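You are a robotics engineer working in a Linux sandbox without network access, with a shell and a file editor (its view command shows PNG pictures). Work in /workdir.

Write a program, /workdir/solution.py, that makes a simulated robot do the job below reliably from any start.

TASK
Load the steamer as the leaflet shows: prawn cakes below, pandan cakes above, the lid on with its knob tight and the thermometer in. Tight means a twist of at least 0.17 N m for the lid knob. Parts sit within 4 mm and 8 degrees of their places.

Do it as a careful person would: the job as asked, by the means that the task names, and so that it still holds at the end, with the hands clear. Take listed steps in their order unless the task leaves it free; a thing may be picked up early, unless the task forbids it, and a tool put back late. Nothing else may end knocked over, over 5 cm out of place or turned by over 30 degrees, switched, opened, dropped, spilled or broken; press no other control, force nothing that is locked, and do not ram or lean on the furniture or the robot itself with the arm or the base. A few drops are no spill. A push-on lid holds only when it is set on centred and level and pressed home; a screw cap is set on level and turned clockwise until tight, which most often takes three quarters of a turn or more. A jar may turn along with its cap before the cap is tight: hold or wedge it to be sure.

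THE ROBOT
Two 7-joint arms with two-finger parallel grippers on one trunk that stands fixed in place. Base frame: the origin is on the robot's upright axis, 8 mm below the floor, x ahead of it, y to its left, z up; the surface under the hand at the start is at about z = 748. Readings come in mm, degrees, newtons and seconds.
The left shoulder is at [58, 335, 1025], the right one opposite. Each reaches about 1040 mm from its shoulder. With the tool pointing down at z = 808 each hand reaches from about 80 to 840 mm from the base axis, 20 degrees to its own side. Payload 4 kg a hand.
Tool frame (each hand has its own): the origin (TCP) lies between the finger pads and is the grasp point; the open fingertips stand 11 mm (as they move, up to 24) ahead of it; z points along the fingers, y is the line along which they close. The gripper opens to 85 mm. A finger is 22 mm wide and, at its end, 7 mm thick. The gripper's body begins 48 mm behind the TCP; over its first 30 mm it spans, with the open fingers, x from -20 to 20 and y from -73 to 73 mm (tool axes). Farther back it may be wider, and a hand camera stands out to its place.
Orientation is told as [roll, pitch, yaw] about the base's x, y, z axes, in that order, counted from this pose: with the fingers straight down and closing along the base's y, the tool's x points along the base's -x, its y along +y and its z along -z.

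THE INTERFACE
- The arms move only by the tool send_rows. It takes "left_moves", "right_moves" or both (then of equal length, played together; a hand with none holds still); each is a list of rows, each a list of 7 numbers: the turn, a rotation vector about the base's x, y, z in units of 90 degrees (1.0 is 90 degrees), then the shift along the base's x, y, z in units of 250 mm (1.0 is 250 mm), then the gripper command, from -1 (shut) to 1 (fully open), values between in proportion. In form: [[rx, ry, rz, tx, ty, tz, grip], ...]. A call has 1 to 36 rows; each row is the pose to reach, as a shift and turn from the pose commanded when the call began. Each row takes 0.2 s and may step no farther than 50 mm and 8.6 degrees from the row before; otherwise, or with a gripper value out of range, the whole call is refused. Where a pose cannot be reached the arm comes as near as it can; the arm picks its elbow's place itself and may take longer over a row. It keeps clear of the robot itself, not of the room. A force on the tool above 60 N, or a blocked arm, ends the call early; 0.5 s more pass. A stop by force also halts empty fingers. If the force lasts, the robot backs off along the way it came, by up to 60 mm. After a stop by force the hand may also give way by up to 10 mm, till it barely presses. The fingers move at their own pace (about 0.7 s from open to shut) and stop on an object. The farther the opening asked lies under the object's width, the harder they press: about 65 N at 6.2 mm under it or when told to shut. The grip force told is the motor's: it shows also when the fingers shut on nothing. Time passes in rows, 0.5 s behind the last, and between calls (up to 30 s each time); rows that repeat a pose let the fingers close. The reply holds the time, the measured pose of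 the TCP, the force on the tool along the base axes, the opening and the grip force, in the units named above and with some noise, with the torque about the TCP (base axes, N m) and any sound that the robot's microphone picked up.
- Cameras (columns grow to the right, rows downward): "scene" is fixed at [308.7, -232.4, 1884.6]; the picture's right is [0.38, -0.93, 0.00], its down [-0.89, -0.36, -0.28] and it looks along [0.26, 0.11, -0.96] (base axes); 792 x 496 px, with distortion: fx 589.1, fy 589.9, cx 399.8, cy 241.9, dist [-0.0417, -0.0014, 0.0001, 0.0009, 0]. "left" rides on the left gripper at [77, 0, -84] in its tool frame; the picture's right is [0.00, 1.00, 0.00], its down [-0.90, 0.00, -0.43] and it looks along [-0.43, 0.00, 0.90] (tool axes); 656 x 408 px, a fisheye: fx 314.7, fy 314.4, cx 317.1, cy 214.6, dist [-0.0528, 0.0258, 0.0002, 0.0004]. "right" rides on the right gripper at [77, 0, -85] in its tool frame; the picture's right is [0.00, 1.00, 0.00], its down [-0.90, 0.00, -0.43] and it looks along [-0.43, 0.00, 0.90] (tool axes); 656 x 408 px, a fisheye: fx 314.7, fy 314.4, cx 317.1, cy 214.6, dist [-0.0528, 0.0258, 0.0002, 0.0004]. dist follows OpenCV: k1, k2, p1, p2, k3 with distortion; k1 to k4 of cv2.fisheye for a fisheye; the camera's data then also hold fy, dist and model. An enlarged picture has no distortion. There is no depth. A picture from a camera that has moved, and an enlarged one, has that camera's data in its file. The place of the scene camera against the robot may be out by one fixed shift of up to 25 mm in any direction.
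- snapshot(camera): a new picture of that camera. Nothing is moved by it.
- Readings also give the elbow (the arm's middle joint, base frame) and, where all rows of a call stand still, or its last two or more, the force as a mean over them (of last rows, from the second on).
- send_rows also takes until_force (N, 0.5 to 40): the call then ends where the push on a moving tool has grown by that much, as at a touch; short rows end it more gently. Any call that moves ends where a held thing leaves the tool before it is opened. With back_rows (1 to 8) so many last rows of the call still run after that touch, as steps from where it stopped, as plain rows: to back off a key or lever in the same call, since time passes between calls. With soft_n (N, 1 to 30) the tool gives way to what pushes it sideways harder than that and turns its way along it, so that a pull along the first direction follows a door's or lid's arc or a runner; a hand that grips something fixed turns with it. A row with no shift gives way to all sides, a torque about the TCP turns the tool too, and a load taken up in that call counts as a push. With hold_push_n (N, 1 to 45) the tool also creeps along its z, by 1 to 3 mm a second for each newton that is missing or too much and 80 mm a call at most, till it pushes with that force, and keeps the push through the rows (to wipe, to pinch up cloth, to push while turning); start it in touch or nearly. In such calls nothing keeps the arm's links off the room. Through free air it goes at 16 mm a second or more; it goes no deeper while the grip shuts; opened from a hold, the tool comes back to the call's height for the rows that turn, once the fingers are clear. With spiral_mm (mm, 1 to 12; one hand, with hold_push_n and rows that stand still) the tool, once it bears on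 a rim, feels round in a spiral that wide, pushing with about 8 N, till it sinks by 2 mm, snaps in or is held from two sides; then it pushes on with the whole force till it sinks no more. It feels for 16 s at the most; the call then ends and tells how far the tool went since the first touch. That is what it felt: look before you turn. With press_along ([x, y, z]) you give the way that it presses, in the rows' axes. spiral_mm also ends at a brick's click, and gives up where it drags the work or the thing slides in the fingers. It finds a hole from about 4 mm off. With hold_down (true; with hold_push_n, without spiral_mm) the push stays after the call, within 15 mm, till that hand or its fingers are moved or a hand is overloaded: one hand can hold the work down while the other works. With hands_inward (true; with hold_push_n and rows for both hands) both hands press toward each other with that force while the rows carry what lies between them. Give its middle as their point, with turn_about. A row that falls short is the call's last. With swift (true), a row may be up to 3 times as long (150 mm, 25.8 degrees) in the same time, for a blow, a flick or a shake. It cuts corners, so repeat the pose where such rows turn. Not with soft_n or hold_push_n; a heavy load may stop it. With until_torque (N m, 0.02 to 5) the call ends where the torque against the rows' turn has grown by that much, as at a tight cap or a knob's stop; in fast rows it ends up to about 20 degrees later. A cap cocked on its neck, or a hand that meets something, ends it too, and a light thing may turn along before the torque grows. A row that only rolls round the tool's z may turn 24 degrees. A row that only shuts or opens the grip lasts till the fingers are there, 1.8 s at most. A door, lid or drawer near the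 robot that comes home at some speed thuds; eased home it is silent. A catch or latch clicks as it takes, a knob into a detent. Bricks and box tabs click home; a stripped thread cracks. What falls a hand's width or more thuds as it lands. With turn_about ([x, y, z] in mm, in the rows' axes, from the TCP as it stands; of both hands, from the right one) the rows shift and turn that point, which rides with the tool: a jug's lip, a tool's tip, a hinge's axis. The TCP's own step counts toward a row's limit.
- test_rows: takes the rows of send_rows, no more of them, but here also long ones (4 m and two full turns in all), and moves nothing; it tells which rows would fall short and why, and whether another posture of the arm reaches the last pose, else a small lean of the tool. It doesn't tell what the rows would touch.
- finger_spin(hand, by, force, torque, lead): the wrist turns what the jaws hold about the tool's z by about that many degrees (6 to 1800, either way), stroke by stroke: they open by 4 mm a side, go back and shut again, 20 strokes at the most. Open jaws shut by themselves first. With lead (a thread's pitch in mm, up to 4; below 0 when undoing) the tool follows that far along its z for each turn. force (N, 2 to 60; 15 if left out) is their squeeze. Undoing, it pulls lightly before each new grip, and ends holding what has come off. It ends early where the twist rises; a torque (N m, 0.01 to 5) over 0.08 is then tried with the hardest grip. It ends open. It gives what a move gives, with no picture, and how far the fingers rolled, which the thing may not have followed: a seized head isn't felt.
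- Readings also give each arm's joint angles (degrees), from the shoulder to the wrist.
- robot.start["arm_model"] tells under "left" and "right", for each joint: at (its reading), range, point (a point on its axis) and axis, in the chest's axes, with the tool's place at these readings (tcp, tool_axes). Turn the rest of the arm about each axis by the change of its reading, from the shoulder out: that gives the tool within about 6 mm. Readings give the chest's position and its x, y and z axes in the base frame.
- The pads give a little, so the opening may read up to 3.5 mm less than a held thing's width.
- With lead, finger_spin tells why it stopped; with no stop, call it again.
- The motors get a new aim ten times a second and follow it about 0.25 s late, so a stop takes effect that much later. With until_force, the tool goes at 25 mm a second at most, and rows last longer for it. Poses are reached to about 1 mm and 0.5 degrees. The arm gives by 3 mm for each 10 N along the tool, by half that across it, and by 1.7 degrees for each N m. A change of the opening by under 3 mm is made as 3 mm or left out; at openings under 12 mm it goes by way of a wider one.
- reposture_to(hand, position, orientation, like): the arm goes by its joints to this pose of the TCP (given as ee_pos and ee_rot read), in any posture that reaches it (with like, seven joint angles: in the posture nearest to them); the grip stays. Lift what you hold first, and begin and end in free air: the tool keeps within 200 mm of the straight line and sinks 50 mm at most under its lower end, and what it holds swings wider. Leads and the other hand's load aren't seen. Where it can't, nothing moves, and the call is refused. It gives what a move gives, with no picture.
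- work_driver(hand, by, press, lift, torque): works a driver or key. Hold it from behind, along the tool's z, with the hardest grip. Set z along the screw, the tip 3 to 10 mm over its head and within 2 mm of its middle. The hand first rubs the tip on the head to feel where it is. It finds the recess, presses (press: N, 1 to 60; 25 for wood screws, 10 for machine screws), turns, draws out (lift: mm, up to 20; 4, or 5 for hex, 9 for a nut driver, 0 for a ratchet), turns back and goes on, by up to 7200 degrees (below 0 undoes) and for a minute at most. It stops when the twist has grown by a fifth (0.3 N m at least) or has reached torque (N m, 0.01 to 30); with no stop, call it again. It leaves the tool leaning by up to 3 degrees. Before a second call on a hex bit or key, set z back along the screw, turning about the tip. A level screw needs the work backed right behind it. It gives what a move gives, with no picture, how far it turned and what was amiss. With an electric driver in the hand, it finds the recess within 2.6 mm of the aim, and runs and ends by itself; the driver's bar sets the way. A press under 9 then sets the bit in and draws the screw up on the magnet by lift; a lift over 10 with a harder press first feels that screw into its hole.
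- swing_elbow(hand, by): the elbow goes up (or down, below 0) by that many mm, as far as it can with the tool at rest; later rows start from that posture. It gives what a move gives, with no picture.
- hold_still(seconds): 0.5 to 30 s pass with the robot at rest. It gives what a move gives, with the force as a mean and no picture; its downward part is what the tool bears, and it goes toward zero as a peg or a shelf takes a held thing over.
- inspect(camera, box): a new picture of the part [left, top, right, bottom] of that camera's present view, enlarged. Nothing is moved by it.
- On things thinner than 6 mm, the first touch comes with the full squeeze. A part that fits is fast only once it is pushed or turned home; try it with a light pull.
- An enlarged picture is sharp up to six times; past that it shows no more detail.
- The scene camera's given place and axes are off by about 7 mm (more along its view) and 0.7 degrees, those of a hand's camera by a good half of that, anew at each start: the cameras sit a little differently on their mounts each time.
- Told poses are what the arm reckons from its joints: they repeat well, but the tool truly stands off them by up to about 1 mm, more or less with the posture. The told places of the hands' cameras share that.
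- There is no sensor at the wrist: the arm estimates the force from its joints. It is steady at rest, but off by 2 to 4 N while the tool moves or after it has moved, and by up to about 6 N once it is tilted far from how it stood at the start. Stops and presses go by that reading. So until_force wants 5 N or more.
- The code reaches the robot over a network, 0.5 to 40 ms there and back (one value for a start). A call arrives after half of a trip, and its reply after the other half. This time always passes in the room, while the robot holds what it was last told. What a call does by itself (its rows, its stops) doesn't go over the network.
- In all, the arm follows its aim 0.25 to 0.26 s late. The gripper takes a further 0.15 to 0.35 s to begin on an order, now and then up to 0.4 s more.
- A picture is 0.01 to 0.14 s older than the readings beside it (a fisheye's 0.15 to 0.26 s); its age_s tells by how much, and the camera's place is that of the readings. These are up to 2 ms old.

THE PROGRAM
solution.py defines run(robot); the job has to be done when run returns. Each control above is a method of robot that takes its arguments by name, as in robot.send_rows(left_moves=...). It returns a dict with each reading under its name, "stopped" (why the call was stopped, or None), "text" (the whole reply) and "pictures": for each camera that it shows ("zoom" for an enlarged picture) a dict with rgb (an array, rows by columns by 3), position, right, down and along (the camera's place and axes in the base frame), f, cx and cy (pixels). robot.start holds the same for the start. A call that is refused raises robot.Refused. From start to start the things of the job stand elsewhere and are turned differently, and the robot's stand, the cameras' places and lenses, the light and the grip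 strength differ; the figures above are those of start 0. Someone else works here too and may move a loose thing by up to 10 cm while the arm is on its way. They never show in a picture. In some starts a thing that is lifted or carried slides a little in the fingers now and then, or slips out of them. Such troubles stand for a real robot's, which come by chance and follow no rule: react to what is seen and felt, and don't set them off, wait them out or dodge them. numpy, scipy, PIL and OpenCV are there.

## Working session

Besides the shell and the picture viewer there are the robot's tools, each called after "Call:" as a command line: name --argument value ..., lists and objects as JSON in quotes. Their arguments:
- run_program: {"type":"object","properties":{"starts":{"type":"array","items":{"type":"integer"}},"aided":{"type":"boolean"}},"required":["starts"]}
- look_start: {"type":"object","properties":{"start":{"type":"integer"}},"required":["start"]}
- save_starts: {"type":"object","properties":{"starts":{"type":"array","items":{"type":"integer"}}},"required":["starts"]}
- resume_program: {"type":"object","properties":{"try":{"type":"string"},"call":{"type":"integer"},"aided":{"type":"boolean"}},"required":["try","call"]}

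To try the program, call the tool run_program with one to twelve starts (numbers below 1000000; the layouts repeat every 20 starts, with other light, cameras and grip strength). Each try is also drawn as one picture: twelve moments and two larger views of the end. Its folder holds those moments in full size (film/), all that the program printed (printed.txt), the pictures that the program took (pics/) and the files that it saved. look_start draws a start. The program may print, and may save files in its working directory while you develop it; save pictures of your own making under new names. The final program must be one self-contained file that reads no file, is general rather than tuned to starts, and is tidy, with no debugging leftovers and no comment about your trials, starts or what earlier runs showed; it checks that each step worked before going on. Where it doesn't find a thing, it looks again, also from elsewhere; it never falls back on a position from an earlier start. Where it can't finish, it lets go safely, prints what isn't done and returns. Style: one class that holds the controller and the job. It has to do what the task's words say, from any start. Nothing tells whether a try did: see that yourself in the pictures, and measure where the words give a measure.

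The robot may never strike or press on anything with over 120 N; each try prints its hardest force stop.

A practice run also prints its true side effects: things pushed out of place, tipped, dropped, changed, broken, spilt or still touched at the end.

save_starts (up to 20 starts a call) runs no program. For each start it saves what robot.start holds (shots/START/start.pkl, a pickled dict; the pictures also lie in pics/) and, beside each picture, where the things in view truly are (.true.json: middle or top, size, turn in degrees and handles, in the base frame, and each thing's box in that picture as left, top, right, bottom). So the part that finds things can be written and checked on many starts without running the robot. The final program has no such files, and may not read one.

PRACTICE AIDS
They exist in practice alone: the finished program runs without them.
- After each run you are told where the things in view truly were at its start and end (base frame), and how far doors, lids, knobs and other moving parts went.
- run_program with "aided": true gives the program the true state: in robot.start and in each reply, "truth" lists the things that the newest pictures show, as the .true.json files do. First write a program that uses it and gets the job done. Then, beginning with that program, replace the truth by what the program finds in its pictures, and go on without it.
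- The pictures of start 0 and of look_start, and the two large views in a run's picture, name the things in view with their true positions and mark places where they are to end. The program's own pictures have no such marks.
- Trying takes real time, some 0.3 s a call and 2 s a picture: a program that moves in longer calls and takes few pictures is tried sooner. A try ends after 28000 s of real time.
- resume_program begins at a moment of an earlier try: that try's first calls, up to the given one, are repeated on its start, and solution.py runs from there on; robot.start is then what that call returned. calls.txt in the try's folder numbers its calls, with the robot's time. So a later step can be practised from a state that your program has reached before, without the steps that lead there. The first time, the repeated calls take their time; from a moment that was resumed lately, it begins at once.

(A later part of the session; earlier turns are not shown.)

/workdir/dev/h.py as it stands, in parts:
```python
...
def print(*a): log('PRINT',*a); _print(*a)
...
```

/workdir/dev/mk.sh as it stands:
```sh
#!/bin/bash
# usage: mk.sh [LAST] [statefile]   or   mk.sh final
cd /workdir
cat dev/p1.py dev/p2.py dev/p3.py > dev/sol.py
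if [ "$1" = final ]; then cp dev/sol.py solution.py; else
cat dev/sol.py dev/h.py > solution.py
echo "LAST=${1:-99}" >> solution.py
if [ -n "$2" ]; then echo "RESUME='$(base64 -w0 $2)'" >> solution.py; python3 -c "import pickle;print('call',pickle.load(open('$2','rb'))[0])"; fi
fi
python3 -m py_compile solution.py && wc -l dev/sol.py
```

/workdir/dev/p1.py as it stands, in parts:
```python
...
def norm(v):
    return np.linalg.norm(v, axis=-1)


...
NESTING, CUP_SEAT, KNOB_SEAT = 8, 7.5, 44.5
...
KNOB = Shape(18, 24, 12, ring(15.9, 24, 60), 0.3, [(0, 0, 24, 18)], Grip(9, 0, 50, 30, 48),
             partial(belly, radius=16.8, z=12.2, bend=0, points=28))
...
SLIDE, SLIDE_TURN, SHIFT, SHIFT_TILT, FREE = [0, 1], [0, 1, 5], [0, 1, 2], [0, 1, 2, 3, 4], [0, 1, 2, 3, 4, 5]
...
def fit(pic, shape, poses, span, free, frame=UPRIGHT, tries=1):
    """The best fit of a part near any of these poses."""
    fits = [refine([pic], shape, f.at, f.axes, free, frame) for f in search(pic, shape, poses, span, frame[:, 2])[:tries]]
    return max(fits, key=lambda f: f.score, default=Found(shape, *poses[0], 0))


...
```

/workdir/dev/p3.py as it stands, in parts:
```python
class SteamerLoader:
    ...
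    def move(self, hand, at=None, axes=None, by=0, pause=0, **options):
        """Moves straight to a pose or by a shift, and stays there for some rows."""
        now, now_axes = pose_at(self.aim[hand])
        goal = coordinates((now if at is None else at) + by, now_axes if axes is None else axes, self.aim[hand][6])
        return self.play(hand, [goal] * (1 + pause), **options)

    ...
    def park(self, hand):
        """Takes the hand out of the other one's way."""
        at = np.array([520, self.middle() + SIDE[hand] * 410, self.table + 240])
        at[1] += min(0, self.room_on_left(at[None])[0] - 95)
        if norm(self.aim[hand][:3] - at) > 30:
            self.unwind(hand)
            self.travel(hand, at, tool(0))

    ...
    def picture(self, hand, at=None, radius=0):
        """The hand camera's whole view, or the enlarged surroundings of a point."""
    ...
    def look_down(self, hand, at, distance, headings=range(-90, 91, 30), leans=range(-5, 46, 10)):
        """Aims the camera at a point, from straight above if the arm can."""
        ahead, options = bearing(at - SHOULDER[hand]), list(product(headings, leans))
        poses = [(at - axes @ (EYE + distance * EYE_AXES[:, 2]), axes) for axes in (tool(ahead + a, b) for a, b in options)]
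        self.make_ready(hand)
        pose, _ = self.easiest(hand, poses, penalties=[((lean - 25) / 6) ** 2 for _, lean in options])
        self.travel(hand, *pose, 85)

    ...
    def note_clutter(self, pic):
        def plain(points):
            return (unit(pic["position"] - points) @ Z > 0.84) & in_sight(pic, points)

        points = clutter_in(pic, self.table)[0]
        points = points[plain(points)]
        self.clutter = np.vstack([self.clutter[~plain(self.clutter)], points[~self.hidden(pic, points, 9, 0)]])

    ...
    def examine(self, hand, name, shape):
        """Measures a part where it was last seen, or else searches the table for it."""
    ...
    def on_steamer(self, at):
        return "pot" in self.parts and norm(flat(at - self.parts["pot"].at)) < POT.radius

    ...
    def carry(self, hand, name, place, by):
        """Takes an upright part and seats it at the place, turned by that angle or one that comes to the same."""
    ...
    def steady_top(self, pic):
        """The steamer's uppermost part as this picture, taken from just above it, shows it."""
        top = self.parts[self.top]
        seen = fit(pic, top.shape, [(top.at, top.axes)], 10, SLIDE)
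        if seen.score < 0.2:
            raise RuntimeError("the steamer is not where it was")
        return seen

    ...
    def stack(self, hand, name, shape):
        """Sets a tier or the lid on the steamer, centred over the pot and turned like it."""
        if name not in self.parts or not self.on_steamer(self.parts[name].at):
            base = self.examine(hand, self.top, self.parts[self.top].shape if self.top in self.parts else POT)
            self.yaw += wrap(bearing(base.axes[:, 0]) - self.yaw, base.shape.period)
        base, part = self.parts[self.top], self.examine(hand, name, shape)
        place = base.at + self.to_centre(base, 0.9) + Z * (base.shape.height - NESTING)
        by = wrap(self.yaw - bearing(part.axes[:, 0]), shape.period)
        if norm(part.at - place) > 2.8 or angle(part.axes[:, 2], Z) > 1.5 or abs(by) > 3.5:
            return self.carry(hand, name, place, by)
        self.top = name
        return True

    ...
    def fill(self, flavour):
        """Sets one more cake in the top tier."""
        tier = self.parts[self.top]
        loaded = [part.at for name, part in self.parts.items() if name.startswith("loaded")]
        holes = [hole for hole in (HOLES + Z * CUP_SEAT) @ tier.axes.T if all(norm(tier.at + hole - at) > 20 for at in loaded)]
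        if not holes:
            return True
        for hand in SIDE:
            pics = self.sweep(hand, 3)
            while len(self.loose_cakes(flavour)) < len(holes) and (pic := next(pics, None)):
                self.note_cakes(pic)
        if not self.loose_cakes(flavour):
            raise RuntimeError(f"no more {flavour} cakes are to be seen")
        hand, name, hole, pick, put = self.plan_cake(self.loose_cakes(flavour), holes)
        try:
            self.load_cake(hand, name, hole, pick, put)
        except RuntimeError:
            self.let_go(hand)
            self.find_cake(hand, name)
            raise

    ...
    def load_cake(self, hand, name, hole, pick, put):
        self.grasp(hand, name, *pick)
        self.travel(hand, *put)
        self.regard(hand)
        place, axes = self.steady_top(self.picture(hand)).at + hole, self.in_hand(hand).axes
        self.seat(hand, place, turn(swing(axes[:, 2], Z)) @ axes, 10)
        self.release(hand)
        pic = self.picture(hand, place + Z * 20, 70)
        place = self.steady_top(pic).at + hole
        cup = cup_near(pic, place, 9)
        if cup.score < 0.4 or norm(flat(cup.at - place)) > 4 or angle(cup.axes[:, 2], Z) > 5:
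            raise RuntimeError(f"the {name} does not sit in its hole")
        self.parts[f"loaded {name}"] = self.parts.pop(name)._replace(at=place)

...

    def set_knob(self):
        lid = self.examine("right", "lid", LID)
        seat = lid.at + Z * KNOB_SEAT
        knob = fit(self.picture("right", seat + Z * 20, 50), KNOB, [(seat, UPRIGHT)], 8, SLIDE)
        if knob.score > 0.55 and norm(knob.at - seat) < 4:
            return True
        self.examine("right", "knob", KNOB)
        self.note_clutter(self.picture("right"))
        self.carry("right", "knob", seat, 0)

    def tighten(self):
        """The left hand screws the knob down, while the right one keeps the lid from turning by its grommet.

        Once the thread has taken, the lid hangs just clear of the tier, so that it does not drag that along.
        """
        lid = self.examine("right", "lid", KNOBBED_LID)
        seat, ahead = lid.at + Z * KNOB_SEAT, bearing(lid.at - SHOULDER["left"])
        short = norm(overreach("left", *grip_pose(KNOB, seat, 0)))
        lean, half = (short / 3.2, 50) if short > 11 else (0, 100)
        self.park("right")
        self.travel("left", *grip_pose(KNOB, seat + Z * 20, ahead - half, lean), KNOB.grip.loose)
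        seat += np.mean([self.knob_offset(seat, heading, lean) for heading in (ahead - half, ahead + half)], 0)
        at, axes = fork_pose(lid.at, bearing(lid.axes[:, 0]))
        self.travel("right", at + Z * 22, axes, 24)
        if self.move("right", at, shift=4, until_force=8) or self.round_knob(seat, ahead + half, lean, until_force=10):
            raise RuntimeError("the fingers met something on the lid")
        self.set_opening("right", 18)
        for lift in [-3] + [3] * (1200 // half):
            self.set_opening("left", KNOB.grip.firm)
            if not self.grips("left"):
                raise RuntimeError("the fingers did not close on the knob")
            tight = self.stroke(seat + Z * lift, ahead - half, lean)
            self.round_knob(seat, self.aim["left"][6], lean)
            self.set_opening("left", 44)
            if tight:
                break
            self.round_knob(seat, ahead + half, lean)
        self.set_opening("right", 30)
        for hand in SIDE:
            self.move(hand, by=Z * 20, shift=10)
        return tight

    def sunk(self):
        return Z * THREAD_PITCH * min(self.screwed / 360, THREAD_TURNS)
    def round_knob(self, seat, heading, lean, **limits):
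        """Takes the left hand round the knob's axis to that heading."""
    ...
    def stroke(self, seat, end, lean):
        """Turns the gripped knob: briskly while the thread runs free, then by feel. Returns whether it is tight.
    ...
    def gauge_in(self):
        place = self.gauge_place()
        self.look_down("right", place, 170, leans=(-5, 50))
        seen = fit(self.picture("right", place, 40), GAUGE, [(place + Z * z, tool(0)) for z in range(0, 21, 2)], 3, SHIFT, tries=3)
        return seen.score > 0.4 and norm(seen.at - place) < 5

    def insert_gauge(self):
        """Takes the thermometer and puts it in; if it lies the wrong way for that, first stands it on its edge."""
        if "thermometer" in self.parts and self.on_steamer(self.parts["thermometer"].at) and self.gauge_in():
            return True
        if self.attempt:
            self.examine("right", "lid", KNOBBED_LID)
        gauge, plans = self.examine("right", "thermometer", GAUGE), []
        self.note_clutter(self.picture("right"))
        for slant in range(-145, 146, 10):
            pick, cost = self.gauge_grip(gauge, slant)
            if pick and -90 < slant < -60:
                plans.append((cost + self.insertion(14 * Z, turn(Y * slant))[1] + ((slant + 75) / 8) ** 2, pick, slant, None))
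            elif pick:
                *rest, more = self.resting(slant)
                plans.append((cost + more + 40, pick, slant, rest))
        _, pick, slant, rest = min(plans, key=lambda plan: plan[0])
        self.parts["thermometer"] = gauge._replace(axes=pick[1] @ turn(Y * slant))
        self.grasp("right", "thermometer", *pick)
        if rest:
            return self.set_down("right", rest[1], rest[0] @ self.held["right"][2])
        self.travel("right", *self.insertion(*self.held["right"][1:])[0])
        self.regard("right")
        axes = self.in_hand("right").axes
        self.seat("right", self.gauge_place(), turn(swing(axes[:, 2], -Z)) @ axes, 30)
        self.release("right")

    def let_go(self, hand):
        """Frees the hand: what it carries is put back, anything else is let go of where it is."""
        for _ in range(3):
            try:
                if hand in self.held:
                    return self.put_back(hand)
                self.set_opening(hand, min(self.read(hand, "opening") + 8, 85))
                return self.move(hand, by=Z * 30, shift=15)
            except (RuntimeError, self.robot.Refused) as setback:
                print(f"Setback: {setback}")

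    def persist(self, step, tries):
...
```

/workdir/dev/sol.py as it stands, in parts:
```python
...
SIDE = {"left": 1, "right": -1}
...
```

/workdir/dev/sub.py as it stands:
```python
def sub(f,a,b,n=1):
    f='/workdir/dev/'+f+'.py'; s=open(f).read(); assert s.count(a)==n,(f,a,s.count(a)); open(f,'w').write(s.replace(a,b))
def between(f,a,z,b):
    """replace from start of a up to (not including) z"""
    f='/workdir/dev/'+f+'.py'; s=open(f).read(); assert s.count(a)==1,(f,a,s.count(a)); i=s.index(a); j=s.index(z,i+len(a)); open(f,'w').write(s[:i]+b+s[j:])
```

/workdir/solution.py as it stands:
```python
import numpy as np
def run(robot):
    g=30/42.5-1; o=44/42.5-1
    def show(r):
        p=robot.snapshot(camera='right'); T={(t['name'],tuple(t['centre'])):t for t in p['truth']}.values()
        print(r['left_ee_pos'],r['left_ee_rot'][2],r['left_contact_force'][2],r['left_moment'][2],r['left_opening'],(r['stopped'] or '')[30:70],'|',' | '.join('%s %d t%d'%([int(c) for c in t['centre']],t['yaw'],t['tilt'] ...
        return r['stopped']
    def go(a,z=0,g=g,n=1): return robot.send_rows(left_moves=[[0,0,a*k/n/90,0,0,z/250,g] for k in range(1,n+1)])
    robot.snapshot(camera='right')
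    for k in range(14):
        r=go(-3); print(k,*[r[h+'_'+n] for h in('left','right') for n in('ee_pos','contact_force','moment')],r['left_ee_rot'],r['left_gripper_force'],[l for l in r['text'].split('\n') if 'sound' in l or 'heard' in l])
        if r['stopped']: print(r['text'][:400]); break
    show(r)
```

Call:
resume_program --try "026_start18" --call 304 --aided true

```text
start 18: the program ran to its end; ended at 530 s after 16 calls; force stops 0; side effects: steam knob is still touched; picture: runs/034_start18/film.png
truly, at the start (base frame, mm): steamer pot middle [456.0, -116.0, 783.0], turned -96.0 degrees; steamer tier middle [541.0, 96.0, 768.0], turned -94.0 degrees; prawn rice cake middle [351.0, 253.0, 758.0], turned 25.0 degrees; prawn rice cake middle [366.0, 79.0, 758.0], turned 178.0 degrees; prawn rice cake middle [460.0, 279.0, 758.0], turned -149.0 degrees; prawn rice cake middle [281.0, -94.0, 758.0], turned -83.0 degrees; prawn rice cake middle [362.0, 339.0, 758.0], turned 115.0 degrees; steamer tier middle [532.0, -363.0, 768.0], turned -91.0 degrees; pandan rice cake middle [698.0, 199.0, 758.0], turned -100.0 degrees; pandan rice cake middle [384.0, 164.0, 758.0], turned -35.0 degrees; pandan rice cake middle [288.0, 143.0, 758.0], turned 34.0 degrees; pandan rice cake middle [275.0, -174.0, 758.0], turned 77.0 degrees; pandan rice cake middle [294.0, -271.0, 758.0], turned -59.0 degrees; steamer lid middle [354.0, -462.0, 771.0], turned -91.0 degrees; thermometer middle [486.0, -644.0, 756.0], turned -61.0 degrees; lid knob middle [647.0, -515.0, 757.0], turned -149.0 degrees
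truly, at the end (base frame, mm): steamer pot middle [456.0, -116.0, 783.0], turned -96.0 degrees; steamer tier middle [457.0, -117.0, 836.0], turned -96.0 degrees; steamer tier middle [456.0, -117.0, 874.0], turned -24.0 degrees; steamer lid middle [456.0, -115.0, 915.0], turned -98.0 degrees; lid knob middle [456.0, -115.0, 945.0], turned -154.0 degrees; steamer leaflet middle [811.0, -104.0, 878.0], turned -92.0 degrees; thermometer rest middle [520.0, -553.0, 762.0], turned -93.0 degrees
0 [457.0, -115.2, 965.1] [0.1, 2.1, 5.0] [-0.28, 0.18, 0.16] [448.7, -182.4, 939.3] [-1.5, 0.2, 1.5] [-0.04, 0.09, -0.22] [0.5, -0.2, -131.4] 29.8 []
1 [456.9, -115.3, 965.1] [-1.4, 2.9, 4.4] [-0.3, 0.03, 0.1] [448.7, -182.4, 939.3] [-1.4, 0.2, 1.5] [-0.05, 0.1, -0.21] [0.4, -0.1, -134.5] 30.1 []
2 [456.9, -115.2, 965.1] [-1.2, 3.2, 4.7] [-0.21, -0.02, 0.2] [448.8, -182.4, 939.3] [-1.4, 0.2, 1.5] [-0.04, 0.1, -0.21] [0.5, -0.1, -137.6] 30.3 []
3 [456.9, -115.2, 965.0] [-1.7, 1.8, 4.6] [-0.36, -0.16, 0.28] [448.8, -182.4, 939.3] [-1.5, 0.1, 1.5] [-0.04, 0.09, -0.23] [0.5, -0.1, -140.8] 31.2 []
4 [456.9, -115.2, 965.0] [-1.6, 1.0, 4.9] [-0.11, -0.09, 0.31] [448.8, -182.4, 939.3] [-1.4, 0.1, 1.5] [-0.05, 0.1, -0.21] [0.5, -0.1, -143.5] 30.2 []
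5 [456.9, -115.2, 965.0] [-1.7, 0.3, 6.1] [-0.05, -0.21, 0.27] [448.8, -182.4, 939.3] [-1.5, 0.1, 1.5] [-0.03, 0.09, -0.22] [0.5, -0.1, -146.5] 30.8 []
6 [456.9, -115.2, 965.0] [-1.0, -0.6, 5.0] [-0.08, 0.07, 0.21] [448.7, -182.4, 939.3] [-1.4, 0.2, 1.5] [-0.04, 0.1, -0.21] [0.4, 0.0, -149.4] 30.6 []
7 [456.9, -115.1, 965.0] [-2.6, 0.8, 6.1] [-0.05, -0.27, 0.18] [448.7, -182.4, 939.3] [-1.5, 0.3, 1.6] [-0.05, 0.09, -0.23] [0.5, 0.0, -152.5] 30.5 []
8 [456.9, -115.1, 965.0] [-1.2, 2.7, 4.6] [-0.37, 0.04, 0.27] [448.7, -182.4, 939.3] [-1.4, 0.2, 1.6] [-0.05, 0.11, -0.21] [0.5, 0.0, -155.6] 30.5 []
9 [456.9, -115.1, 965.0] [-0.1, 2.2, 3.9] [-0.18, 0.21, 0.27] [448.7, -182.4, 939.3] [-1.5, 0.2, 1.6] [-0.06, 0.1, -0.22] [0.5, 0.0, -158.4] 31.0 []
10 [456.9, -115.1, 965.0] [-1.6, 1.2, 4.1] [-0.12, 0.02, 0.26] [448.8, -182.4, 939.3] [-1.4, 0.2, 1.6] [-0.06, 0.1, -0.22] [0.5, 0.0, -161.4] 30.4 []
11 [456.9, -115.0, 965.0] [-1.8, 1.6, 5.2] [-0.15, -0.1, 0.25] [448.7, -182.4, 939.3] [-1.5, 0.2, 1.5] [-0.05, 0.1, -0.22] [0.5, 0.0, -164.5] 30.7 []
12 [456.8, -115.0, 965.0] [-2.7, 1.1, 4.3] [-0.13, -0.17, 0.08] [448.8, -182.4, 939.3] [-1.4, 0.2, 1.6] [-0.05, 0.1, -0.23] [0.4, 0.1, -167.6] 30.5 []
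13 [456.8, -115.0, 965.0] [-2.6, 0.7, 3.7] [0.03, -0.39, 0.2] [448.8, -182.4, 939.3] [-1.4, 0.2, 1.6] [-0.05, 0.1, -0.21] [0.5, 0.1, -170.7] 30.3 []
[456.8, -115.0, 965.0] -170.7 3.7 0.2 33.9  | [456, -116, 783] -96 t0 | [456, -115, 915] -98 t0 | [456, -115, 945] -154 t0
```

```bash
cd /workdir/dev && cat > ed.py <<'EOF'
from sub import *
between('p3','    def set_knob(self):','    def tighten(self):','''    def brought(self, name):
        return name in self.parts and self.on_steamer(self.parts[name].at)

    def knob_on(self, seat):
        self.look_down("right", seat, 200, leans=(-5, 50))
        seen = fit(self.picture("right", seat + Z * 15, 45), KNOB, [(seat, UPRIGHT)], 8, SLIDE)
        return seen.score > 0.4 and norm(seen.at - seat) < 5

    def set_knob(self):
        seat = self.parts["lid"].at + Z * KNOB_SEAT
        if self.brought("knob") and self.knob_on(seat):
            return True
        self.examine("right", "knob", KNOB)
        self.note_clutter(self.picture("right"))
        self.carry("right", "knob", seat, 0)

''')
sub('p3','''        if name not in self.parts or not self.on_steamer(self.parts[name].at):
''','''        if not self.brought(name):
''')
sub('p3','''if "thermometer" in self.parts and self.on_steamer(self.parts["thermometer"].at) and self.gauge_in():''','''if self.brought("thermometer") and self.gauge_in():''')
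sub('p3','''        for lift in [-3] + [3] * (1200 // half):
''','''        for _ in range(1300 // half):
''')
sub('p3','''            tight = self.stroke(seat + Z * lift, ahead - half, lean)
''','''            if self.screwed < 720:
                self.round_knob(seat - Z * 0.5, ahead + half - 10, lean)
            tight = self.stroke(seat + Z * 3, ahead - half, lean)
''')
sub('p3','''            self.move(hand, by=Z * 20, shift=10)
        return tight
''','''            self.move(hand, by=Z * 20, shift=10)
        self.screwed *= tight                     # a knob that never gets tight has not taken the thread
        return tight
''')
sub('p3','''        place = self.steady_top(pic).at + hole
''','''        with suppress(RuntimeError):
            place = self.steady_top(pic).at + hole
''')
sub('p3','except (RuntimeError, self.robot.Refused) as setback:','except Exception as setback:',2)
sub('p3','''        for hand in SIDE:
            self.park(hand)
        print(''','''        self.persist(self.stand_back, 3)
        print(''')
sub('p3','''    def let_go(self, hand):''','''    def stand_back(self):
        for hand in SIDE:
            self.park(hand)
        return True

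    def let_go(self, hand):''')
EOF
python3 ed.py && ./mk.sh
```

```text
1257 dev/sol.py
```

Call:
run_program --starts '[300,301,303,304,305,307,308,309,310,311,312,317]' --aided true

```text
start 300: the program ran to its end; ended at 738 s after 421 calls; force stops 0; side effects: none; picture: runs/035_start300/film.png
truly, at the start (base frame, mm): steamer pot middle [639.0, -21.0, 786.0], turned -94.0 degrees; steamer tier middle [719.0, 184.0, 771.0], turned -94.0 degrees; prawn rice cake middle [496.0, 289.0, 761.0], turned -134.0 degrees; prawn rice cake middle [708.0, 337.0, 761.0], turned -176.0 degrees; prawn rice cake middle [522.0, 420.0, 761.0], turned -156.0 degrees; prawn rice cake middle [577.0, 265.0, 761.0], turned -107.0 degrees; prawn rice cake middle [611.0, 401.0, 761.0], turned 155.0 degrees; steamer tier middle [696.0, -263.0, 771.0], turned -105.0 degrees; pandan rice cake middle [461.0, 48.0, 761.0], turned 47.0 degrees; pandan rice cake middle [538.0, 166.0, 761.0], turned -63.0 degrees; pandan rice cake middle [459.0, 141.0, 761.0], turned 2.0 degrees; pandan rice cake middle [453.0, -232.0, 761.0], turned -107.0 degrees; pandan rice cake middle [535.0, -274.0, 761.0], turned 101.0 degrees; steamer lid middle [522.0, -504.0, 774.0], turned 101.0 degrees; thermometer middle [773.0, -511.0, 764.0], turned -31.0 degrees; lid knob middle [748.0, -431.0, 760.0], turned 15.0 degrees
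truly, at the end (base frame, mm): steamer pot middle [640.0, -21.0, 786.0], turned -93.0 degrees; steamer tier middle [639.0, -20.0, 839.0], turned -96.0 degrees; prawn rice cake middle [628.0, 33.0, 836.0], turned 148.0 degrees; prawn rice cake middle [617.0, -68.0, 836.0], turned -8.0 degrees; steamer tier middle [639.0, -19.0, 877.0], turned -96.0 degrees; pandan rice cake middle [616.0, -67.0, 874.0], turned -8.0 degrees; pandan rice cake middle [587.0, -14.0, 874.0], turned -45.0 degrees; pandan rice cake middle [629.0, 32.0, 874.0], turned -76.0 degrees; pandan rice cake middle [685.0, 7.0, 874.0], turned -78.0 degrees; pandan rice cake middle [678.0, -55.0, 874.0], turned 178.0 degrees; steamer lid middle [640.0, -21.0, 918.0], turned -100.0 degrees; thermometer middle [630.0, -76.0, 918.0], turned 75.0 degrees; lid knob middle [640.0, -21.0, 944.0], turned 3.0 degrees; thermometer rest middle [682.0, -483.0, 765.0], turned -94.0 degrees; slotted steel die middle [470.0, -719.0, 758.0], turned -94.0 degrees; brass die middle [459.0, -809.0, 758.0], turned -94.0 degrees
Setback: the upper tier slipped out of the right hand
Setback: stopped in row 1 (right hand): the held thing left the tool; the commanded pose is now the measured one
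The steamer is loaded.

start 301: the program ran to its end; ended at 740 s after 430 calls; force stops 0; side effects: none; picture: runs/035_start301/film.png
truly, at the start (base frame, mm): steamer pot middle [549.0, -92.0, 773.0], turned -89.0 degrees; steamer tier middle [674.0, 254.0, 758.0], turned 50.0 degrees; prawn rice cake middle [484.0, 353.0, 748.0], turned -116.0 degrees; prawn rice cake middle [392.0, 282.0, 748.0], turned -96.0 degrees; prawn rice cake middle [490.0, 262.0, 748.0], turned 2.0 degrees; prawn rice cake middle [392.0, 137.0, 748.0], turned -18.0 degrees; prawn rice cake middle [437.0, 47.0, 748.0], turned -89.0 degrees; steamer tier middle [625.0, -300.0, 758.0], turned -90.0 degrees; pandan rice cake middle [606.0, 52.0, 748.0], turned 8.0 degrees; pandan rice cake middle [491.0, 129.0, 748.0], turned 152.0 degrees; pandan rice cake middle [399.0, 402.0, 748.0], turned -51.0 degrees; pandan rice cake middle [463.0, -315.0, 748.0], turned 131.0 degrees; pandan rice cake middle [375.0, -288.0, 748.0], turned 145.0 degrees; steamer lid middle [468.0, -559.0, 761.0], turned 179.0 degrees; thermometer middle [641.0, -627.0, 745.0], turned -132.0 degrees; lid knob middle [741.0, -448.0, 747.0], turned -52.0 degrees
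truly, at the end (base frame, mm): steamer pot middle [549.0, -92.0, 773.0], turned -89.0 degrees; steamer tier middle [549.0, -92.0, 826.0], turned -18.0 degrees; prawn rice cake middle [592.0, -122.0, 823.0], turned -46.0 degrees; prawn rice cake middle [533.0, -143.0, 823.0], turned -136.0 degrees; steamer tier middle [549.0, -93.0, 864.0], turned -90.0 degrees; pandan rice cake middle [592.0, -62.0, 861.0], turned -159.0 degrees; pandan rice cake middle [533.0, -43.0, 861.0], turned 68.0 degrees; pandan rice cake middle [533.0, -143.0, 861.0], turned 106.0 degrees; pandan rice cake middle [593.0, -123.0, 861.0], turned 95.0 degrees; pandan rice cake middle [496.0, -92.0, 861.0], turned 134.0 degrees; steamer lid middle [550.0, -93.0, 905.0], turned -90.0 degrees; thermometer middle [551.0, -149.0, 905.0], turned 81.0 degrees; lid knob middle [550.0, -93.0, 931.0], turned -18.0 degrees; thermometer rest middle [639.0, -514.0, 752.0], turned -90.0 degrees; slotted steel die middle [446.0, -766.0, 745.0], turned -90.0 degrees; brass die middle [441.0, -856.0, 745.0], turned -90.0 degrees
The steamer is loaded.

start 303: the program ran to its end; ended at 848 s after 512 calls; force stops 0; side effects: none; picture: runs/035_start303/film.png
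truly, at the start (base frame, mm): steamer pot middle [469.0, -3.0, 775.0], turned -87.0 degrees; steamer tier middle [538.0, 226.0, 760.0], turned -90.0 degrees; prawn rice cake middle [514.0, 403.0, 750.0], turned 6.0 degrees; prawn rice cake middle [380.0, 198.0, 750.0], turned 169.0 degrees; prawn rice cake middle [376.0, 477.0, 750.0], turned -29.0 degrees; prawn rice cake middle [341.0, 374.0, 750.0], turned 132.0 degrees; prawn rice cake middle [589.0, 377.0, 750.0], turned 4.0 degrees; steamer tier middle [538.0, -240.0, 760.0], turned -92.0 degrees; pandan rice cake middle [432.0, 383.0, 750.0], turned 56.0 degrees; pandan rice cake middle [291.0, 151.0, 750.0], turned 0.0 degrees; pandan rice cake middle [357.0, 279.0, 750.0], turned -161.0 degrees; pandan rice cake middle [336.0, -176.0, 750.0], turned 165.0 degrees; pandan rice cake middle [389.0, -251.0, 750.0], turned 0.0 degrees; steamer lid middle [380.0, -391.0, 763.0], turned -92.0 degrees; thermometer middle [354.0, -568.0, 758.0], turned 41.0 degrees; lid knob middle [713.0, -335.0, 749.0], turned -74.0 degrees
truly, at the end (base frame, mm): steamer pot middle [469.0, -3.0, 775.0], turned -87.0 degrees; steamer tier middle [471.0, -2.0, 828.0], turned -88.0 degrees; prawn rice cake middle [515.0, -31.0, 825.0], turned -29.0 degrees; steamer tier middle [470.0, -3.0, 866.0], turned -89.0 degrees; pandan rice cake middle [514.0, -33.0, 863.0], turned 9.0 degrees; pandan rice cake middle [455.0, 48.0, 863.0], turned -33.0 degrees; pandan rice cake middle [417.0, -2.0, 863.0], turned -148.0 degrees; pandan rice cake middle [512.0, 29.0, 863.0], turned 178.0 degrees; pandan rice cake middle [454.0, -54.0, 863.0], turned 14.0 degrees; steamer lid middle [469.0, -4.0, 907.0], turned -88.0 degrees; thermometer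 middle [471.0, -61.0, 907.0], turned 141.0 degrees; lid knob middle [469.0, -4.0, 933.0], turned -135.0 degrees; thermometer rest middle [541.0, -455.0, 754.0], turned -92.0 degrees; slotted steel die middle [336.0, -697.0, 747.0], turned -92.0 degrees
Setback: the pandan cake 9 slipped out of the left hand
Setback: stopped in row 14 (left hand): the held thing left the tool; the commanded pose is now the measured one
Setback: the pandan cake 9 does not sit in its hole
The steamer is loaded.

start 304: the program ran to its end; ended at 831 s after 505 calls; force stops 0; side effects: none; picture: runs/035_start304/film.png
truly, at the start (base frame, mm): steamer pot middle [565.0, -29.0, 774.0], turned -85.0 degrees; steamer tier middle [619.0, 203.0, 759.0], turned -89.0 degrees; prawn rice cake middle [545.0, 348.0, 749.0], turned 143.0 degrees; prawn rice cake middle [389.0, 277.0, 749.0], turned 83.0 degrees; prawn rice cake middle [431.0, 384.0, 749.0], turned 76.0 degrees; prawn rice cake middle [462.0, 304.0, 749.0], turned -83.0 degrees; prawn rice cake middle [662.0, 376.0, 749.0], turned 111.0 degrees; steamer tier middle [626.0, -254.0, 759.0], turned -87.0 degrees; pandan rice cake middle [392.0, 143.0, 749.0], turned -56.0 degrees; pandan rice cake middle [379.0, 11.0, 749.0], turned 103.0 degrees; pandan rice cake middle [460.0, 223.0, 749.0], turned -88.0 degrees; pandan rice cake middle [384.0, -138.0, 749.0], turned 106.0 degrees; pandan rice cake middle [405.0, -233.0, 749.0], turned -103.0 degrees; steamer lid middle [485.0, -501.0, 762.0], turned 176.0 degrees; thermometer middle [503.0, -197.0, 757.0], turned -72.0 degrees; lid knob middle [643.0, -395.0, 748.0], turned -69.0 degrees
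truly, at the end (base frame, mm): steamer pot middle [567.0, -41.0, 774.0], turned -87.0 degrees; steamer tier middle [568.0, -43.0, 827.0], turned -86.0 degrees; prawn rice cake middle [614.0, -71.0, 825.0], turned -139.0 degrees; steamer tier middle [567.0, -45.0, 865.0], turned -86.0 degrees; pandan rice cake middle [548.0, 5.0, 863.0], turned -88.0 degrees; pandan rice cake middle [612.0, -72.0, 863.0], turned 83.0 degrees; pandan rice cake middle [555.0, -95.0, 863.0], turned 180.0 degrees; pandan rice cake middle [516.0, -48.0, 862.0], turned 109.0 degrees; pandan rice cake middle [608.0, -9.0, 862.0], turned -75.0 degrees; steamer lid middle [569.0, -39.0, 910.0], turned -81.0 degrees; thermometer middle [578.0, -93.0, 905.0], turned -89.0 degrees; lid knob middle [568.0, -41.0, 936.0], turned 15.0 degrees; thermometer rest middle [644.0, -465.0, 758.0], turned -89.0 degrees; slotted steel die middle [455.0, -719.0, 746.0], turned -89.0 degrees; brass die middle [452.0, -809.0, 746.0], turned -89.0 degrees; wooden cradle middle [582.0, -816.0, 745.0], turned -89.0 degrees
Setback: stopped in row 2 (left hand): the held thing left the tool; the commanded pose is now the measured one
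The steamer is loaded.

start 305: the program ran to its end; ended at 702 s after 420 calls; force stops 0; side effects: none; picture: runs/035_start305/film.png
truly, at the start (base frame, mm): steamer pot middle [575.0, 46.0, 775.0], turned -88.0 degrees; steamer tier middle [714.0, 267.0, 760.0], turned -86.0 degrees; prawn rice cake middle [410.0, 471.0, 750.0], turned -32.0 degrees; prawn rice cake middle [514.0, 414.0, 750.0], turned -75.0 degrees; prawn rice cake middle [616.0, 522.0, 750.0], turned 107.0 degrees; prawn rice cake middle [551.0, 326.0, 750.0], turned -121.0 degrees; prawn rice cake middle [588.0, 427.0, 750.0], turned -98.0 degrees; steamer tier middle [697.0, -199.0, 760.0], turned -83.0 degrees; pandan rice cake middle [543.0, 209.0, 750.0], turned 38.0 degrees; pandan rice cake middle [525.0, 512.0, 750.0], turned -62.0 degrees; pandan rice cake middle [448.0, 314.0, 750.0], turned 26.0 degrees; pandan rice cake middle [395.0, -107.0, 750.0], turned -111.0 degrees; pandan rice cake middle [517.0, -121.0, 750.0], turned -130.0 degrees; steamer lid middle [520.0, -346.0, 763.0], turned -86.0 degrees; thermometer middle [460.0, -206.0, 747.0], turned -94.0 degrees; lid knob middle [894.0, -292.0, 748.0], turned 56.0 degrees
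truly, at the end (base frame, mm): steamer pot middle [575.0, 46.0, 775.0], turned -88.0 degrees; steamer tier middle [575.0, 47.0, 828.0], turned -90.0 degrees; prawn rice cake middle [522.0, 48.0, 825.0], turned -111.0 degrees; steamer tier middle [574.0, 48.0, 866.0], turned -19.0 degrees; pandan rice cake middle [617.0, 16.0, 863.0], turned 26.0 degrees; pandan rice cake middle [522.0, 48.0, 863.0], turned -15.0 degrees; pandan rice cake middle [617.0, 79.0, 863.0], turned 62.0 degrees; pandan rice cake middle [559.0, 98.0, 863.0], turned 141.0 degrees; pandan rice cake middle [558.0, -3.0, 863.0], turned -82.0 degrees; steamer lid middle [575.0, 47.0, 907.0], turned -93.0 degrees; thermometer middle [572.0, -8.0, 907.0], turned 75.0 degrees; lid knob middle [575.0, 47.0, 932.0], turned 79.0 degrees; thermometer rest middle [690.0, -391.0, 754.0], turned -88.0 degrees; slotted steel die middle [503.0, -647.0, 747.0], turned -88.0 degrees; brass die middle [501.0, -737.0, 747.0], turned -88.0 degrees
The steamer is loaded.

start 307: the program ran to its end; ended at 854 s after 506 calls; force stops 0; side effects: none; picture: runs/035_start307/film.png
truly, at the start (base frame, mm): steamer pot middle [551.0, -3.0, 782.0], turned -94.0 degrees; steamer tier middle [703.0, 249.0, 767.0], turned -104.0 degrees; prawn rice cake middle [451.0, 357.0, 757.0], turned -83.0 degrees; prawn rice cake middle [464.0, 465.0, 757.0], turned 136.0 degrees; prawn rice cake middle [548.0, 363.0, 757.0], turned -103.0 degrees; prawn rice cake middle [561.0, 436.0, 757.0], turned -107.0 degrees; prawn rice cake middle [768.0, 409.0, 757.0], turned 23.0 degrees; steamer tier middle [666.0, -235.0, 767.0], turned -96.0 degrees; pandan rice cake middle [440.0, 251.0, 757.0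], turned -170.0 degrees; pandan rice cake middle [486.0, 146.0, 757.0], turned 63.0 degrees; pandan rice cake middle [520.0, 274.0, 757.0], turned 101.0 degrees; pandan rice cake middle [471.0, -148.0, 757.0], turned -152.0 degrees; pandan rice cake middle [495.0, -251.0, 757.0], turned -178.0 degrees; steamer lid middle [472.0, -402.0, 770.0], turned -97.0 degrees; thermometer middle [643.0, -388.0, 755.0], turned -102.0 degrees; lid knob middle [808.0, -356.0, 756.0], turned 64.0 degrees
truly, at the end (base frame, mm): steamer pot middle [551.0, -3.0, 782.0], turned -94.0 degrees; steamer tier middle [550.0, -3.0, 835.0], turned -165.0 degrees; prawn rice cake middle [592.0, -36.0, 832.0], turned -122.0 degrees; steamer tier middle [551.0, -3.0, 873.0], turned -94.0 degrees; pandan rice cake middle [498.0, 0.0, 870.0], turned -162.0 degrees; pandan rice cake middle [592.0, -36.0, 870.0], turned 35.0 degrees; pandan rice cake middle [538.0, 48.0, 870.0], turned 38.0 degrees; pandan rice cake middle [596.0, 26.0, 870.0], turned -132.0 degrees; pandan rice cake middle [532.0, -51.0, 870.0], turned 155.0 degrees; steamer lid middle [552.0, -4.0, 914.0], turned -94.0 degrees; thermometer middle [548.0, -59.0, 914.0], turned 94.0 degrees; lid knob middle [552.0, -4.0, 940.0], turned 99.0 degrees; thermometer rest middle [650.0, -453.0, 761.0], turned -94.0 degrees; slotted steel die middle [440.0, -690.0, 754.0], turned -94.0 degrees; brass die middle [429.0, -780.0, 754.0], turned -94.0 degrees
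Setback: the thermometer does not go into its place
Setback: the thermometer does not go into its place
The steamer is loaded.

start 308: the program ran to its end; ended at 820 s after 497 calls; force stops 0; side effects: none; picture: runs/035_start308/film.png
truly, at the start (base frame, mm): steamer pot middle [526.0, -107.0, 778.0], turned -92.0 degrees; steamer tier middle [650.0, 151.0, 763.0], turned -107.0 degrees; prawn rice cake middle [409.0, 288.0, 753.0], turned -92.0 degrees; prawn rice cake middle [389.0, 50.0, 753.0], turned 114.0 degrees; prawn rice cake middle [469.0, 217.0, 753.0], turned -80.0 degrees; prawn rice cake middle [551.0, 364.0, 753.0], turned 41.0 degrees; prawn rice cake middle [385.0, 219.0, 753.0], turned 22.0 degrees; steamer tier middle [605.0, -335.0, 763.0], turned -92.0 degrees; pandan rice cake middle [470.0, 58.0, 753.0], turned -103.0 degrees; pandan rice cake middle [398.0, 361.0, 753.0], turned 63.0 degrees; pandan rice cake middle [485.0, 129.0, 753.0], turned -104.0 degrees; pandan rice cake middle [346.0, -148.0, 753.0], turned 22.0 degrees; pandan rice cake middle [461.0, -279.0, 753.0], turned -27.0 degrees; steamer lid middle [455.0, -579.0, 766.0], turned -103.0 degrees; thermometer middle [650.0, -484.0, 750.0], turned 160.0 degrees; lid knob middle [372.0, -372.0, 752.0], turned -36.0 degrees
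truly, at the end (base frame, mm): steamer pot middle [528.0, -118.0, 778.0], turned -93.0 degrees; steamer tier middle [528.0, -119.0, 831.0], turned -166.0 degrees; prawn rice cake middle [510.0, -169.0, 828.0], turned -61.0 degrees; steamer tier middle [530.0, -120.0, 869.0], turned -93.0 degrees; pandan rice cake middle [478.0, -118.0, 866.0], turned -83.0 degrees; pandan rice cake middle [511.0, -171.0, 866.0], turned -168.0 degrees; pandan rice cake middle [517.0, -70.0, 866.0], turned -83.0 degrees; pandan rice cake middle [574.0, -93.0, 866.0], turned -29.0 degrees; pandan rice cake middle [570.0, -155.0, 866.0], turned -78.0 degrees; steamer lid middle [530.0, -118.0, 910.0], turned -93.0 degrees; thermometer middle [527.0, -173.0, 910.0], turned 40.0 degrees; lid knob middle [530.0, -118.0, 936.0], turned 2.0 degrees; thermometer rest middle [609.0, -550.0, 757.0], turned -92.0 degrees; slotted steel die middle [404.0, -793.0, 750.0], turned -92.0 degrees; wooden cradle middle [525.0, -897.0, 748.0], turned -92.0 degrees
Setback: the upper tier is not where it was
Setback: stopped in row 2 (left hand): the held thing left the tool; the commanded pose is now the measured one
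The steamer is loaded.

start 309: the program ran to its end; ended at 773 s after 445 calls; force stops 0; side effects: none; picture: runs/035_start309/film.png
truly, at the start (base frame, mm): steamer pot middle [606.0, -67.0, 777.0], turned -85.0 degrees; steamer tier middle [644.0, 190.0, 762.0], turned -85.0 degrees; prawn rice cake middle [456.0, 391.0, 752.0], turned -133.0 degrees; prawn rice cake middle [433.0, 246.0, 752.0], turned -37.0 degrees; prawn rice cake middle [384.0, 350.0, 752.0], turned -178.0 degrees; prawn rice cake middle [628.0, 433.0, 752.0], turned 94.0 degrees; prawn rice cake middle [536.0, 321.0, 752.0], turned 90.0 degrees; steamer tier middle [692.0, -309.0, 762.0], turned -86.0 degrees; pandan rice cake middle [447.0, 170.0, 752.0], turned -75.0 degrees; pandan rice cake middle [442.0, 93.0, 752.0], turned 105.0 degrees; pandan rice cake middle [645.0, 353.0, 752.0], turned 107.0 degrees; pandan rice cake middle [451.0, -305.0, 752.0], turned 89.0 degrees; pandan rice cake middle [547.0, -276.0, 752.0], turned -176.0 degrees; steamer lid middle [520.0, -466.0, 765.0], turned -84.0 degrees; thermometer middle [862.0, -386.0, 755.0], turned -23.0 degrees; lid knob middle [779.0, -549.0, 751.0], turned 17.0 degrees
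truly, at the end (base frame, mm): steamer pot middle [606.0, -67.0, 777.0], turned -85.0 degrees; steamer tier middle [608.0, -67.0, 830.0], turned -83.0 degrees; prawn rice cake middle [646.0, -32.0, 827.0], turned 14.0 degrees; steamer tier middle [608.0, -67.0, 868.0], turned -82.0 degrees; pandan rice cake middle [584.0, -20.0, 865.0], turned -115.0 degrees; pandan rice cake middle [554.0, -77.0, 867.0], turned 149.0 degrees; pandan rice cake middle [654.0, -92.0, 865.0], turned 44.0 degrees; pandan rice cake middle [602.0, -118.0, 868.0], turned -119.0 degrees; pandan rice cake middle [646.0, -31.0, 865.0], turned -132.0 degrees; steamer lid middle [606.0, -66.0, 909.0], turned -84.0 degrees; thermometer middle [612.0, -121.0, 909.0], turned 93.0 degrees; lid knob middle [606.0, -66.0, 935.0], turned 53.0 degrees; thermometer rest middle [704.0, -485.0, 756.0], turned -86.0 degrees; slotted steel die middle [527.0, -749.0, 749.0], turned -86.0 degrees; brass die middle [529.0, -839.0, 749.0], turned -86.0 degrees
Setback: the pandan cake 2 is not where it was
The steamer is loaded.

start 310: the program ran to its end; ended at 745 s after 427 calls; force stops 0; side effects: none; picture: runs/035_start310/film.png
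truly, at the start (base frame, mm): steamer pot middle [433.0, 2.0, 768.0], turned 96.0 degrees; steamer tier middle [581.0, 265.0, 753.0], turned -86.0 degrees; prawn rice cake middle [389.0, 381.0, 743.0], turned -162.0 degrees; prawn rice cake middle [326.0, 296.0, 743.0], turned -107.0 degrees; prawn rice cake middle [379.0, 149.0, 743.0], turned -82.0 degrees; prawn rice cake middle [436.0, 313.0, 743.0], turned -79.0 degrees; prawn rice cake middle [316.0, 447.0, 743.0], turned -1.0 degrees; steamer tier middle [592.0, -206.0, 753.0], turned -80.0 degrees; pandan rice cake middle [476.0, 461.0, 743.0], turned 110.0 degrees; pandan rice cake middle [324.0, 215.0, 743.0], turned 73.0 degrees; pandan rice cake middle [409.0, 223.0, 743.0], turned -84.0 degrees; pandan rice cake middle [366.0, -152.0, 743.0], turned 156.0 degrees; pandan rice cake middle [431.0, -258.0, 743.0], turned -33.0 degrees; steamer lid middle [463.0, -508.0, 756.0], turned 180.0 degrees; thermometer middle [758.0, -352.0, 741.0], turned -19.0 degrees; lid knob middle [715.0, -496.0, 742.0], turned -126.0 degrees
truly, at the end (base frame, mm): steamer pot middle [432.0, 2.0, 768.0], turned 96.0 degrees; steamer tier middle [430.0, 2.0, 821.0], turned -84.0 degrees; prawn rice cake middle [407.0, 50.0, 818.0], turned 119.0 degrees; steamer tier middle [431.0, 1.0, 859.0], turned -85.0 degrees; pandan rice cake middle [377.0, -3.0, 856.0], turned 175.0 degrees; pandan rice cake middle [473.0, -26.0, 859.0], turned 75.0 degrees; pandan rice cake middle [411.0, 49.0, 858.0], turned -91.0 degrees; pandan rice cake middle [418.0, -50.0, 856.0], turned -77.0 degrees; pandan rice cake middle [469.0, 36.0, 856.0], turned -5.0 degrees; steamer lid middle [433.0, 0.0, 900.0], turned -86.0 degrees;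 thermometer middle [437.0, -56.0, 900.0], turned 75.0 degrees; lid knob middle [433.0, 0.0, 926.0], turned -79.0 degrees; thermometer rest middle [623.0, -428.0, 747.0], turned -85.0 degrees; slotted steel die middle [452.0, -696.0, 740.0], turned -85.0 degrees; wooden cradle middle [586.0, -783.0, 738.0], turned -85.0 degrees; brass die middle [456.0, -786.0, 740.0], turned -85.0 degrees
Setback: the prawn cake 5 is not where it was
The steamer is loaded.

start 311: the program ran to its end; ended at 741 s after 438 calls; force stops 0; side effects: none; picture: runs/035_start311/film.png
truly, at the start (base frame, mm): steamer pot middle [498.0, 5.0, 780.0], turned -92.0 degrees; steamer tier middle [597.0, 260.0, 765.0], turned -93.0 degrees; prawn rice cake middle [446.0, 255.0, 755.0], turned -145.0 degrees; prawn rice cake middle [676.0, 423.0, 755.0], turned -2.0 degrees; prawn rice cake middle [424.0, 452.0, 755.0], turned -135.0 degrees; prawn rice cake middle [346.0, 196.0, 755.0], turned -95.0 degrees; prawn rice cake middle [328.0, 471.0, 755.0], turned -32.0 degrees; steamer tier middle [591.0, -220.0, 765.0], turned -85.0 degrees; pandan rice cake middle [400.0, 360.0, 755.0], turned 51.0 degrees; pandan rice cake middle [423.0, 166.0, 755.0], turned 124.0 degrees; pandan rice cake middle [542.0, 456.0, 755.0], turned -12.0 degrees; pandan rice cake middle [352.0, -154.0, 755.0], turned -96.0 degrees; pandan rice cake middle [410.0, -282.0, 755.0], turned -165.0 degrees; steamer lid middle [409.0, -453.0, 768.0], turned 10.0 degrees; thermometer middle [797.0, -322.0, 752.0], turned 138.0 degrees; lid knob middle [566.0, -490.0, 753.0], turned -61.0 degrees
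truly, at the end (base frame, mm): steamer pot middle [498.0, 5.0, 780.0], turned -92.0 degrees; steamer tier middle [498.0, 4.0, 833.0], turned -90.0 degrees; prawn rice cake middle [445.0, 3.0, 830.0], turned 46.0 degrees; steamer tier middle [498.0, 5.0, 871.0], turned -90.0 degrees; pandan rice cake middle [482.0, 55.0, 868.0], turned -20.0 degrees; pandan rice cake middle [542.0, -26.0, 868.0], turned 101.0 degrees; pandan rice cake middle [445.0, 4.0, 868.0], turned 49.0 degrees; pandan rice cake middle [482.0, -46.0, 868.0], turned -60.0 degrees; pandan rice cake middle [541.0, 36.0, 868.0], turned -141.0 degrees; steamer lid middle [499.0, 5.0, 912.0], turned -91.0 degrees; thermometer middle [499.0, -51.0, 912.0], turned 170.0 degrees; lid knob middle [499.0, 5.0, 937.0], turned 56.0 degrees; thermometer rest middle [587.0, -425.0, 759.0], turned -90.0 degrees; slotted steel die middle [391.0, -674.0, 752.0], turned -90.0 degrees; wooden cradle middle [516.0, -775.0, 750.0], turned -90.0 degrees; brass die middle [386.0, -764.0, 752.0], turned -90.0 degrees
Setback: the lid is not to be seen on the steamer
The steamer is loaded.

start 312: the program ran to its end; ended at 752 s after 453 calls; force stops 0; side effects: none; picture: runs/035_start312/film.png
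truly, at the start (base frame, mm): steamer pot middle [584.0, -51.0, 774.0], turned -93.0 degrees; steamer tier middle [703.0, 163.0, 759.0], turned -7.0 degrees; prawn rice cake middle [454.0, 101.0, 749.0], turned -65.0 degrees; prawn rice cake middle [442.0, 418.0, 749.0], turned 172.0 degrees; prawn rice cake middle [536.0, 400.0, 749.0], turned 146.0 degrees; prawn rice cake middle [715.0, 331.0, 749.0], turned -140.0 degrees; prawn rice cake middle [466.0, 312.0, 749.0], turned 158.0 degrees; steamer tier middle [689.0, -273.0, 759.0], turned -90.0 degrees; pandan rice cake middle [555.0, 276.0, 749.0], turned -9.0 degrees; pandan rice cake middle [390.0, -32.0, 749.0], turned -121.0 degrees; pandan rice cake middle [538.0, 188.0, 749.0], turned -84.0 degrees; pandan rice cake middle [476.0, -198.0, 749.0], turned 105.0 degrees; pandan rice cake middle [510.0, -282.0, 749.0], turned 53.0 degrees; steamer lid middle [488.0, -477.0, 762.0], turned -92.0 degrees; thermometer middle [796.0, -484.0, 752.0], turned -142.0 degrees; lid knob middle [634.0, -410.0, 748.0], turned -153.0 degrees
truly, at the end (base frame, mm): steamer pot middle [584.0, -51.0, 774.0], turned -93.0 degrees; steamer tier middle [586.0, -50.0, 827.0], turned -20.0 degrees; prawn rice cake middle [533.0, -47.0, 824.0], turned 156.0 degrees; steamer tier middle [584.0, -50.0, 865.0], turned -93.0 degrees; pandan rice cake middle [624.0, -85.0, 862.0], turned -40.0 degrees; pandan rice cake middle [533.0, -47.0, 862.0], turned -75.0 degrees; pandan rice cake middle [572.0, 1.0, 862.0], turned -123.0 degrees; pandan rice cake middle [628.0, -20.0, 862.0], turned 137.0 degrees; pandan rice cake middle [565.0, -99.0, 862.0], turned 74.0 degrees; steamer lid middle [585.0, -49.0, 906.0], turned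 -94.0 degrees; thermometer middle [582.0, -105.0, 906.0], turned 87.0 degrees; lid knob middle [585.0, -49.0, 932.0], turned -71.0 degrees; thermometer rest middle [653.0, -511.0, 753.0], turned -92.0 degrees; slotted steel die middle [448.0, -753.0, 746.0], turned -92.0 degrees
Setback: the lower tier is not where it was
The steamer is loaded.

start 317: the program ran to its end; ended at 760 s after 438 calls; force stops 0; side effects: none; picture: runs/035_start317/film.png
truly, at the start (base frame, mm): steamer pot middle [563.0, -46.0, 774.0], turned -86.0 degrees; steamer tier middle [581.0, 193.0, 759.0], turned -86.0 degrees; prawn rice cake middle [367.0, 431.0, 749.0], turned -75.0 degrees; prawn rice cake middle [507.0, 418.0, 749.0], turned 66.0 degrees; prawn rice cake middle [613.0, 439.0, 749.0], turned 23.0 degrees; prawn rice cake middle [735.0, 374.0, 749.0], turned 105.0 degrees; prawn rice cake middle [529.0, 339.0, 749.0], turned -96.0 degrees; steamer tier middle [659.0, -269.0, 759.0], turned -87.0 degrees; pandan rice cake middle [425.0, 197.0, 749.0], turned -79.0 degrees; pandan rice cake middle [405.0, 99.0, 749.0], turned 63.0 degrees; pandan rice cake middle [429.0, 280.0, 749.0], turned 147.0 degrees; pandan rice cake middle [435.0, -199.0, 749.0], turned 33.0 degrees; pandan rice cake middle [516.0, -305.0, 749.0], turned -94.0 degrees; steamer lid middle [490.0, -453.0, 762.0], turned -85.0 degrees; thermometer middle [628.0, -539.0, 757.0], turned 42.0 degrees; lid knob middle [753.0, -395.0, 748.0], turned 101.0 degrees
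truly, at the end (base frame, mm): steamer pot middle [563.0, -46.0, 774.0], turned -86.0 degrees; steamer tier middle [564.0, -46.0, 827.0], turned -86.0 degrees; prawn rice cake middle [510.0, -50.0, 824.0], turned 105.0 degrees; steamer tier middle [565.0, -45.0, 865.0], turned -88.0 degrees; pandan rice cake middle [547.0, 6.0, 862.0], turned -127.0 degrees; pandan rice cake middle [512.0, -45.0, 862.0], turned 111.0 degrees; pandan rice cake middle [551.0, -95.0, 862.0], turned 50.0 degrees; pandan rice cake middle [607.0, -12.0, 862.0], turned 59.0 degrees; pandan rice cake middle [609.0, -74.0, 862.0], turned -164.0 degrees; steamer lid middle [564.0, -46.0, 906.0], turned -87.0 degrees; thermometer middle [568.0, -102.0, 906.0], turned 153.0 degrees; lid knob middle [564.0, -46.0, 932.0], turned 128.0 degrees; thermometer rest middle [677.0, -477.0, 758.0], turned 93.0 degrees; slotted steel die middle [497.0, -738.0, 746.0], turned -87.0 degrees; brass die middle [498.0, -828.0, 746.0], turned -87.0 degrees
The steamer is loaded.
```

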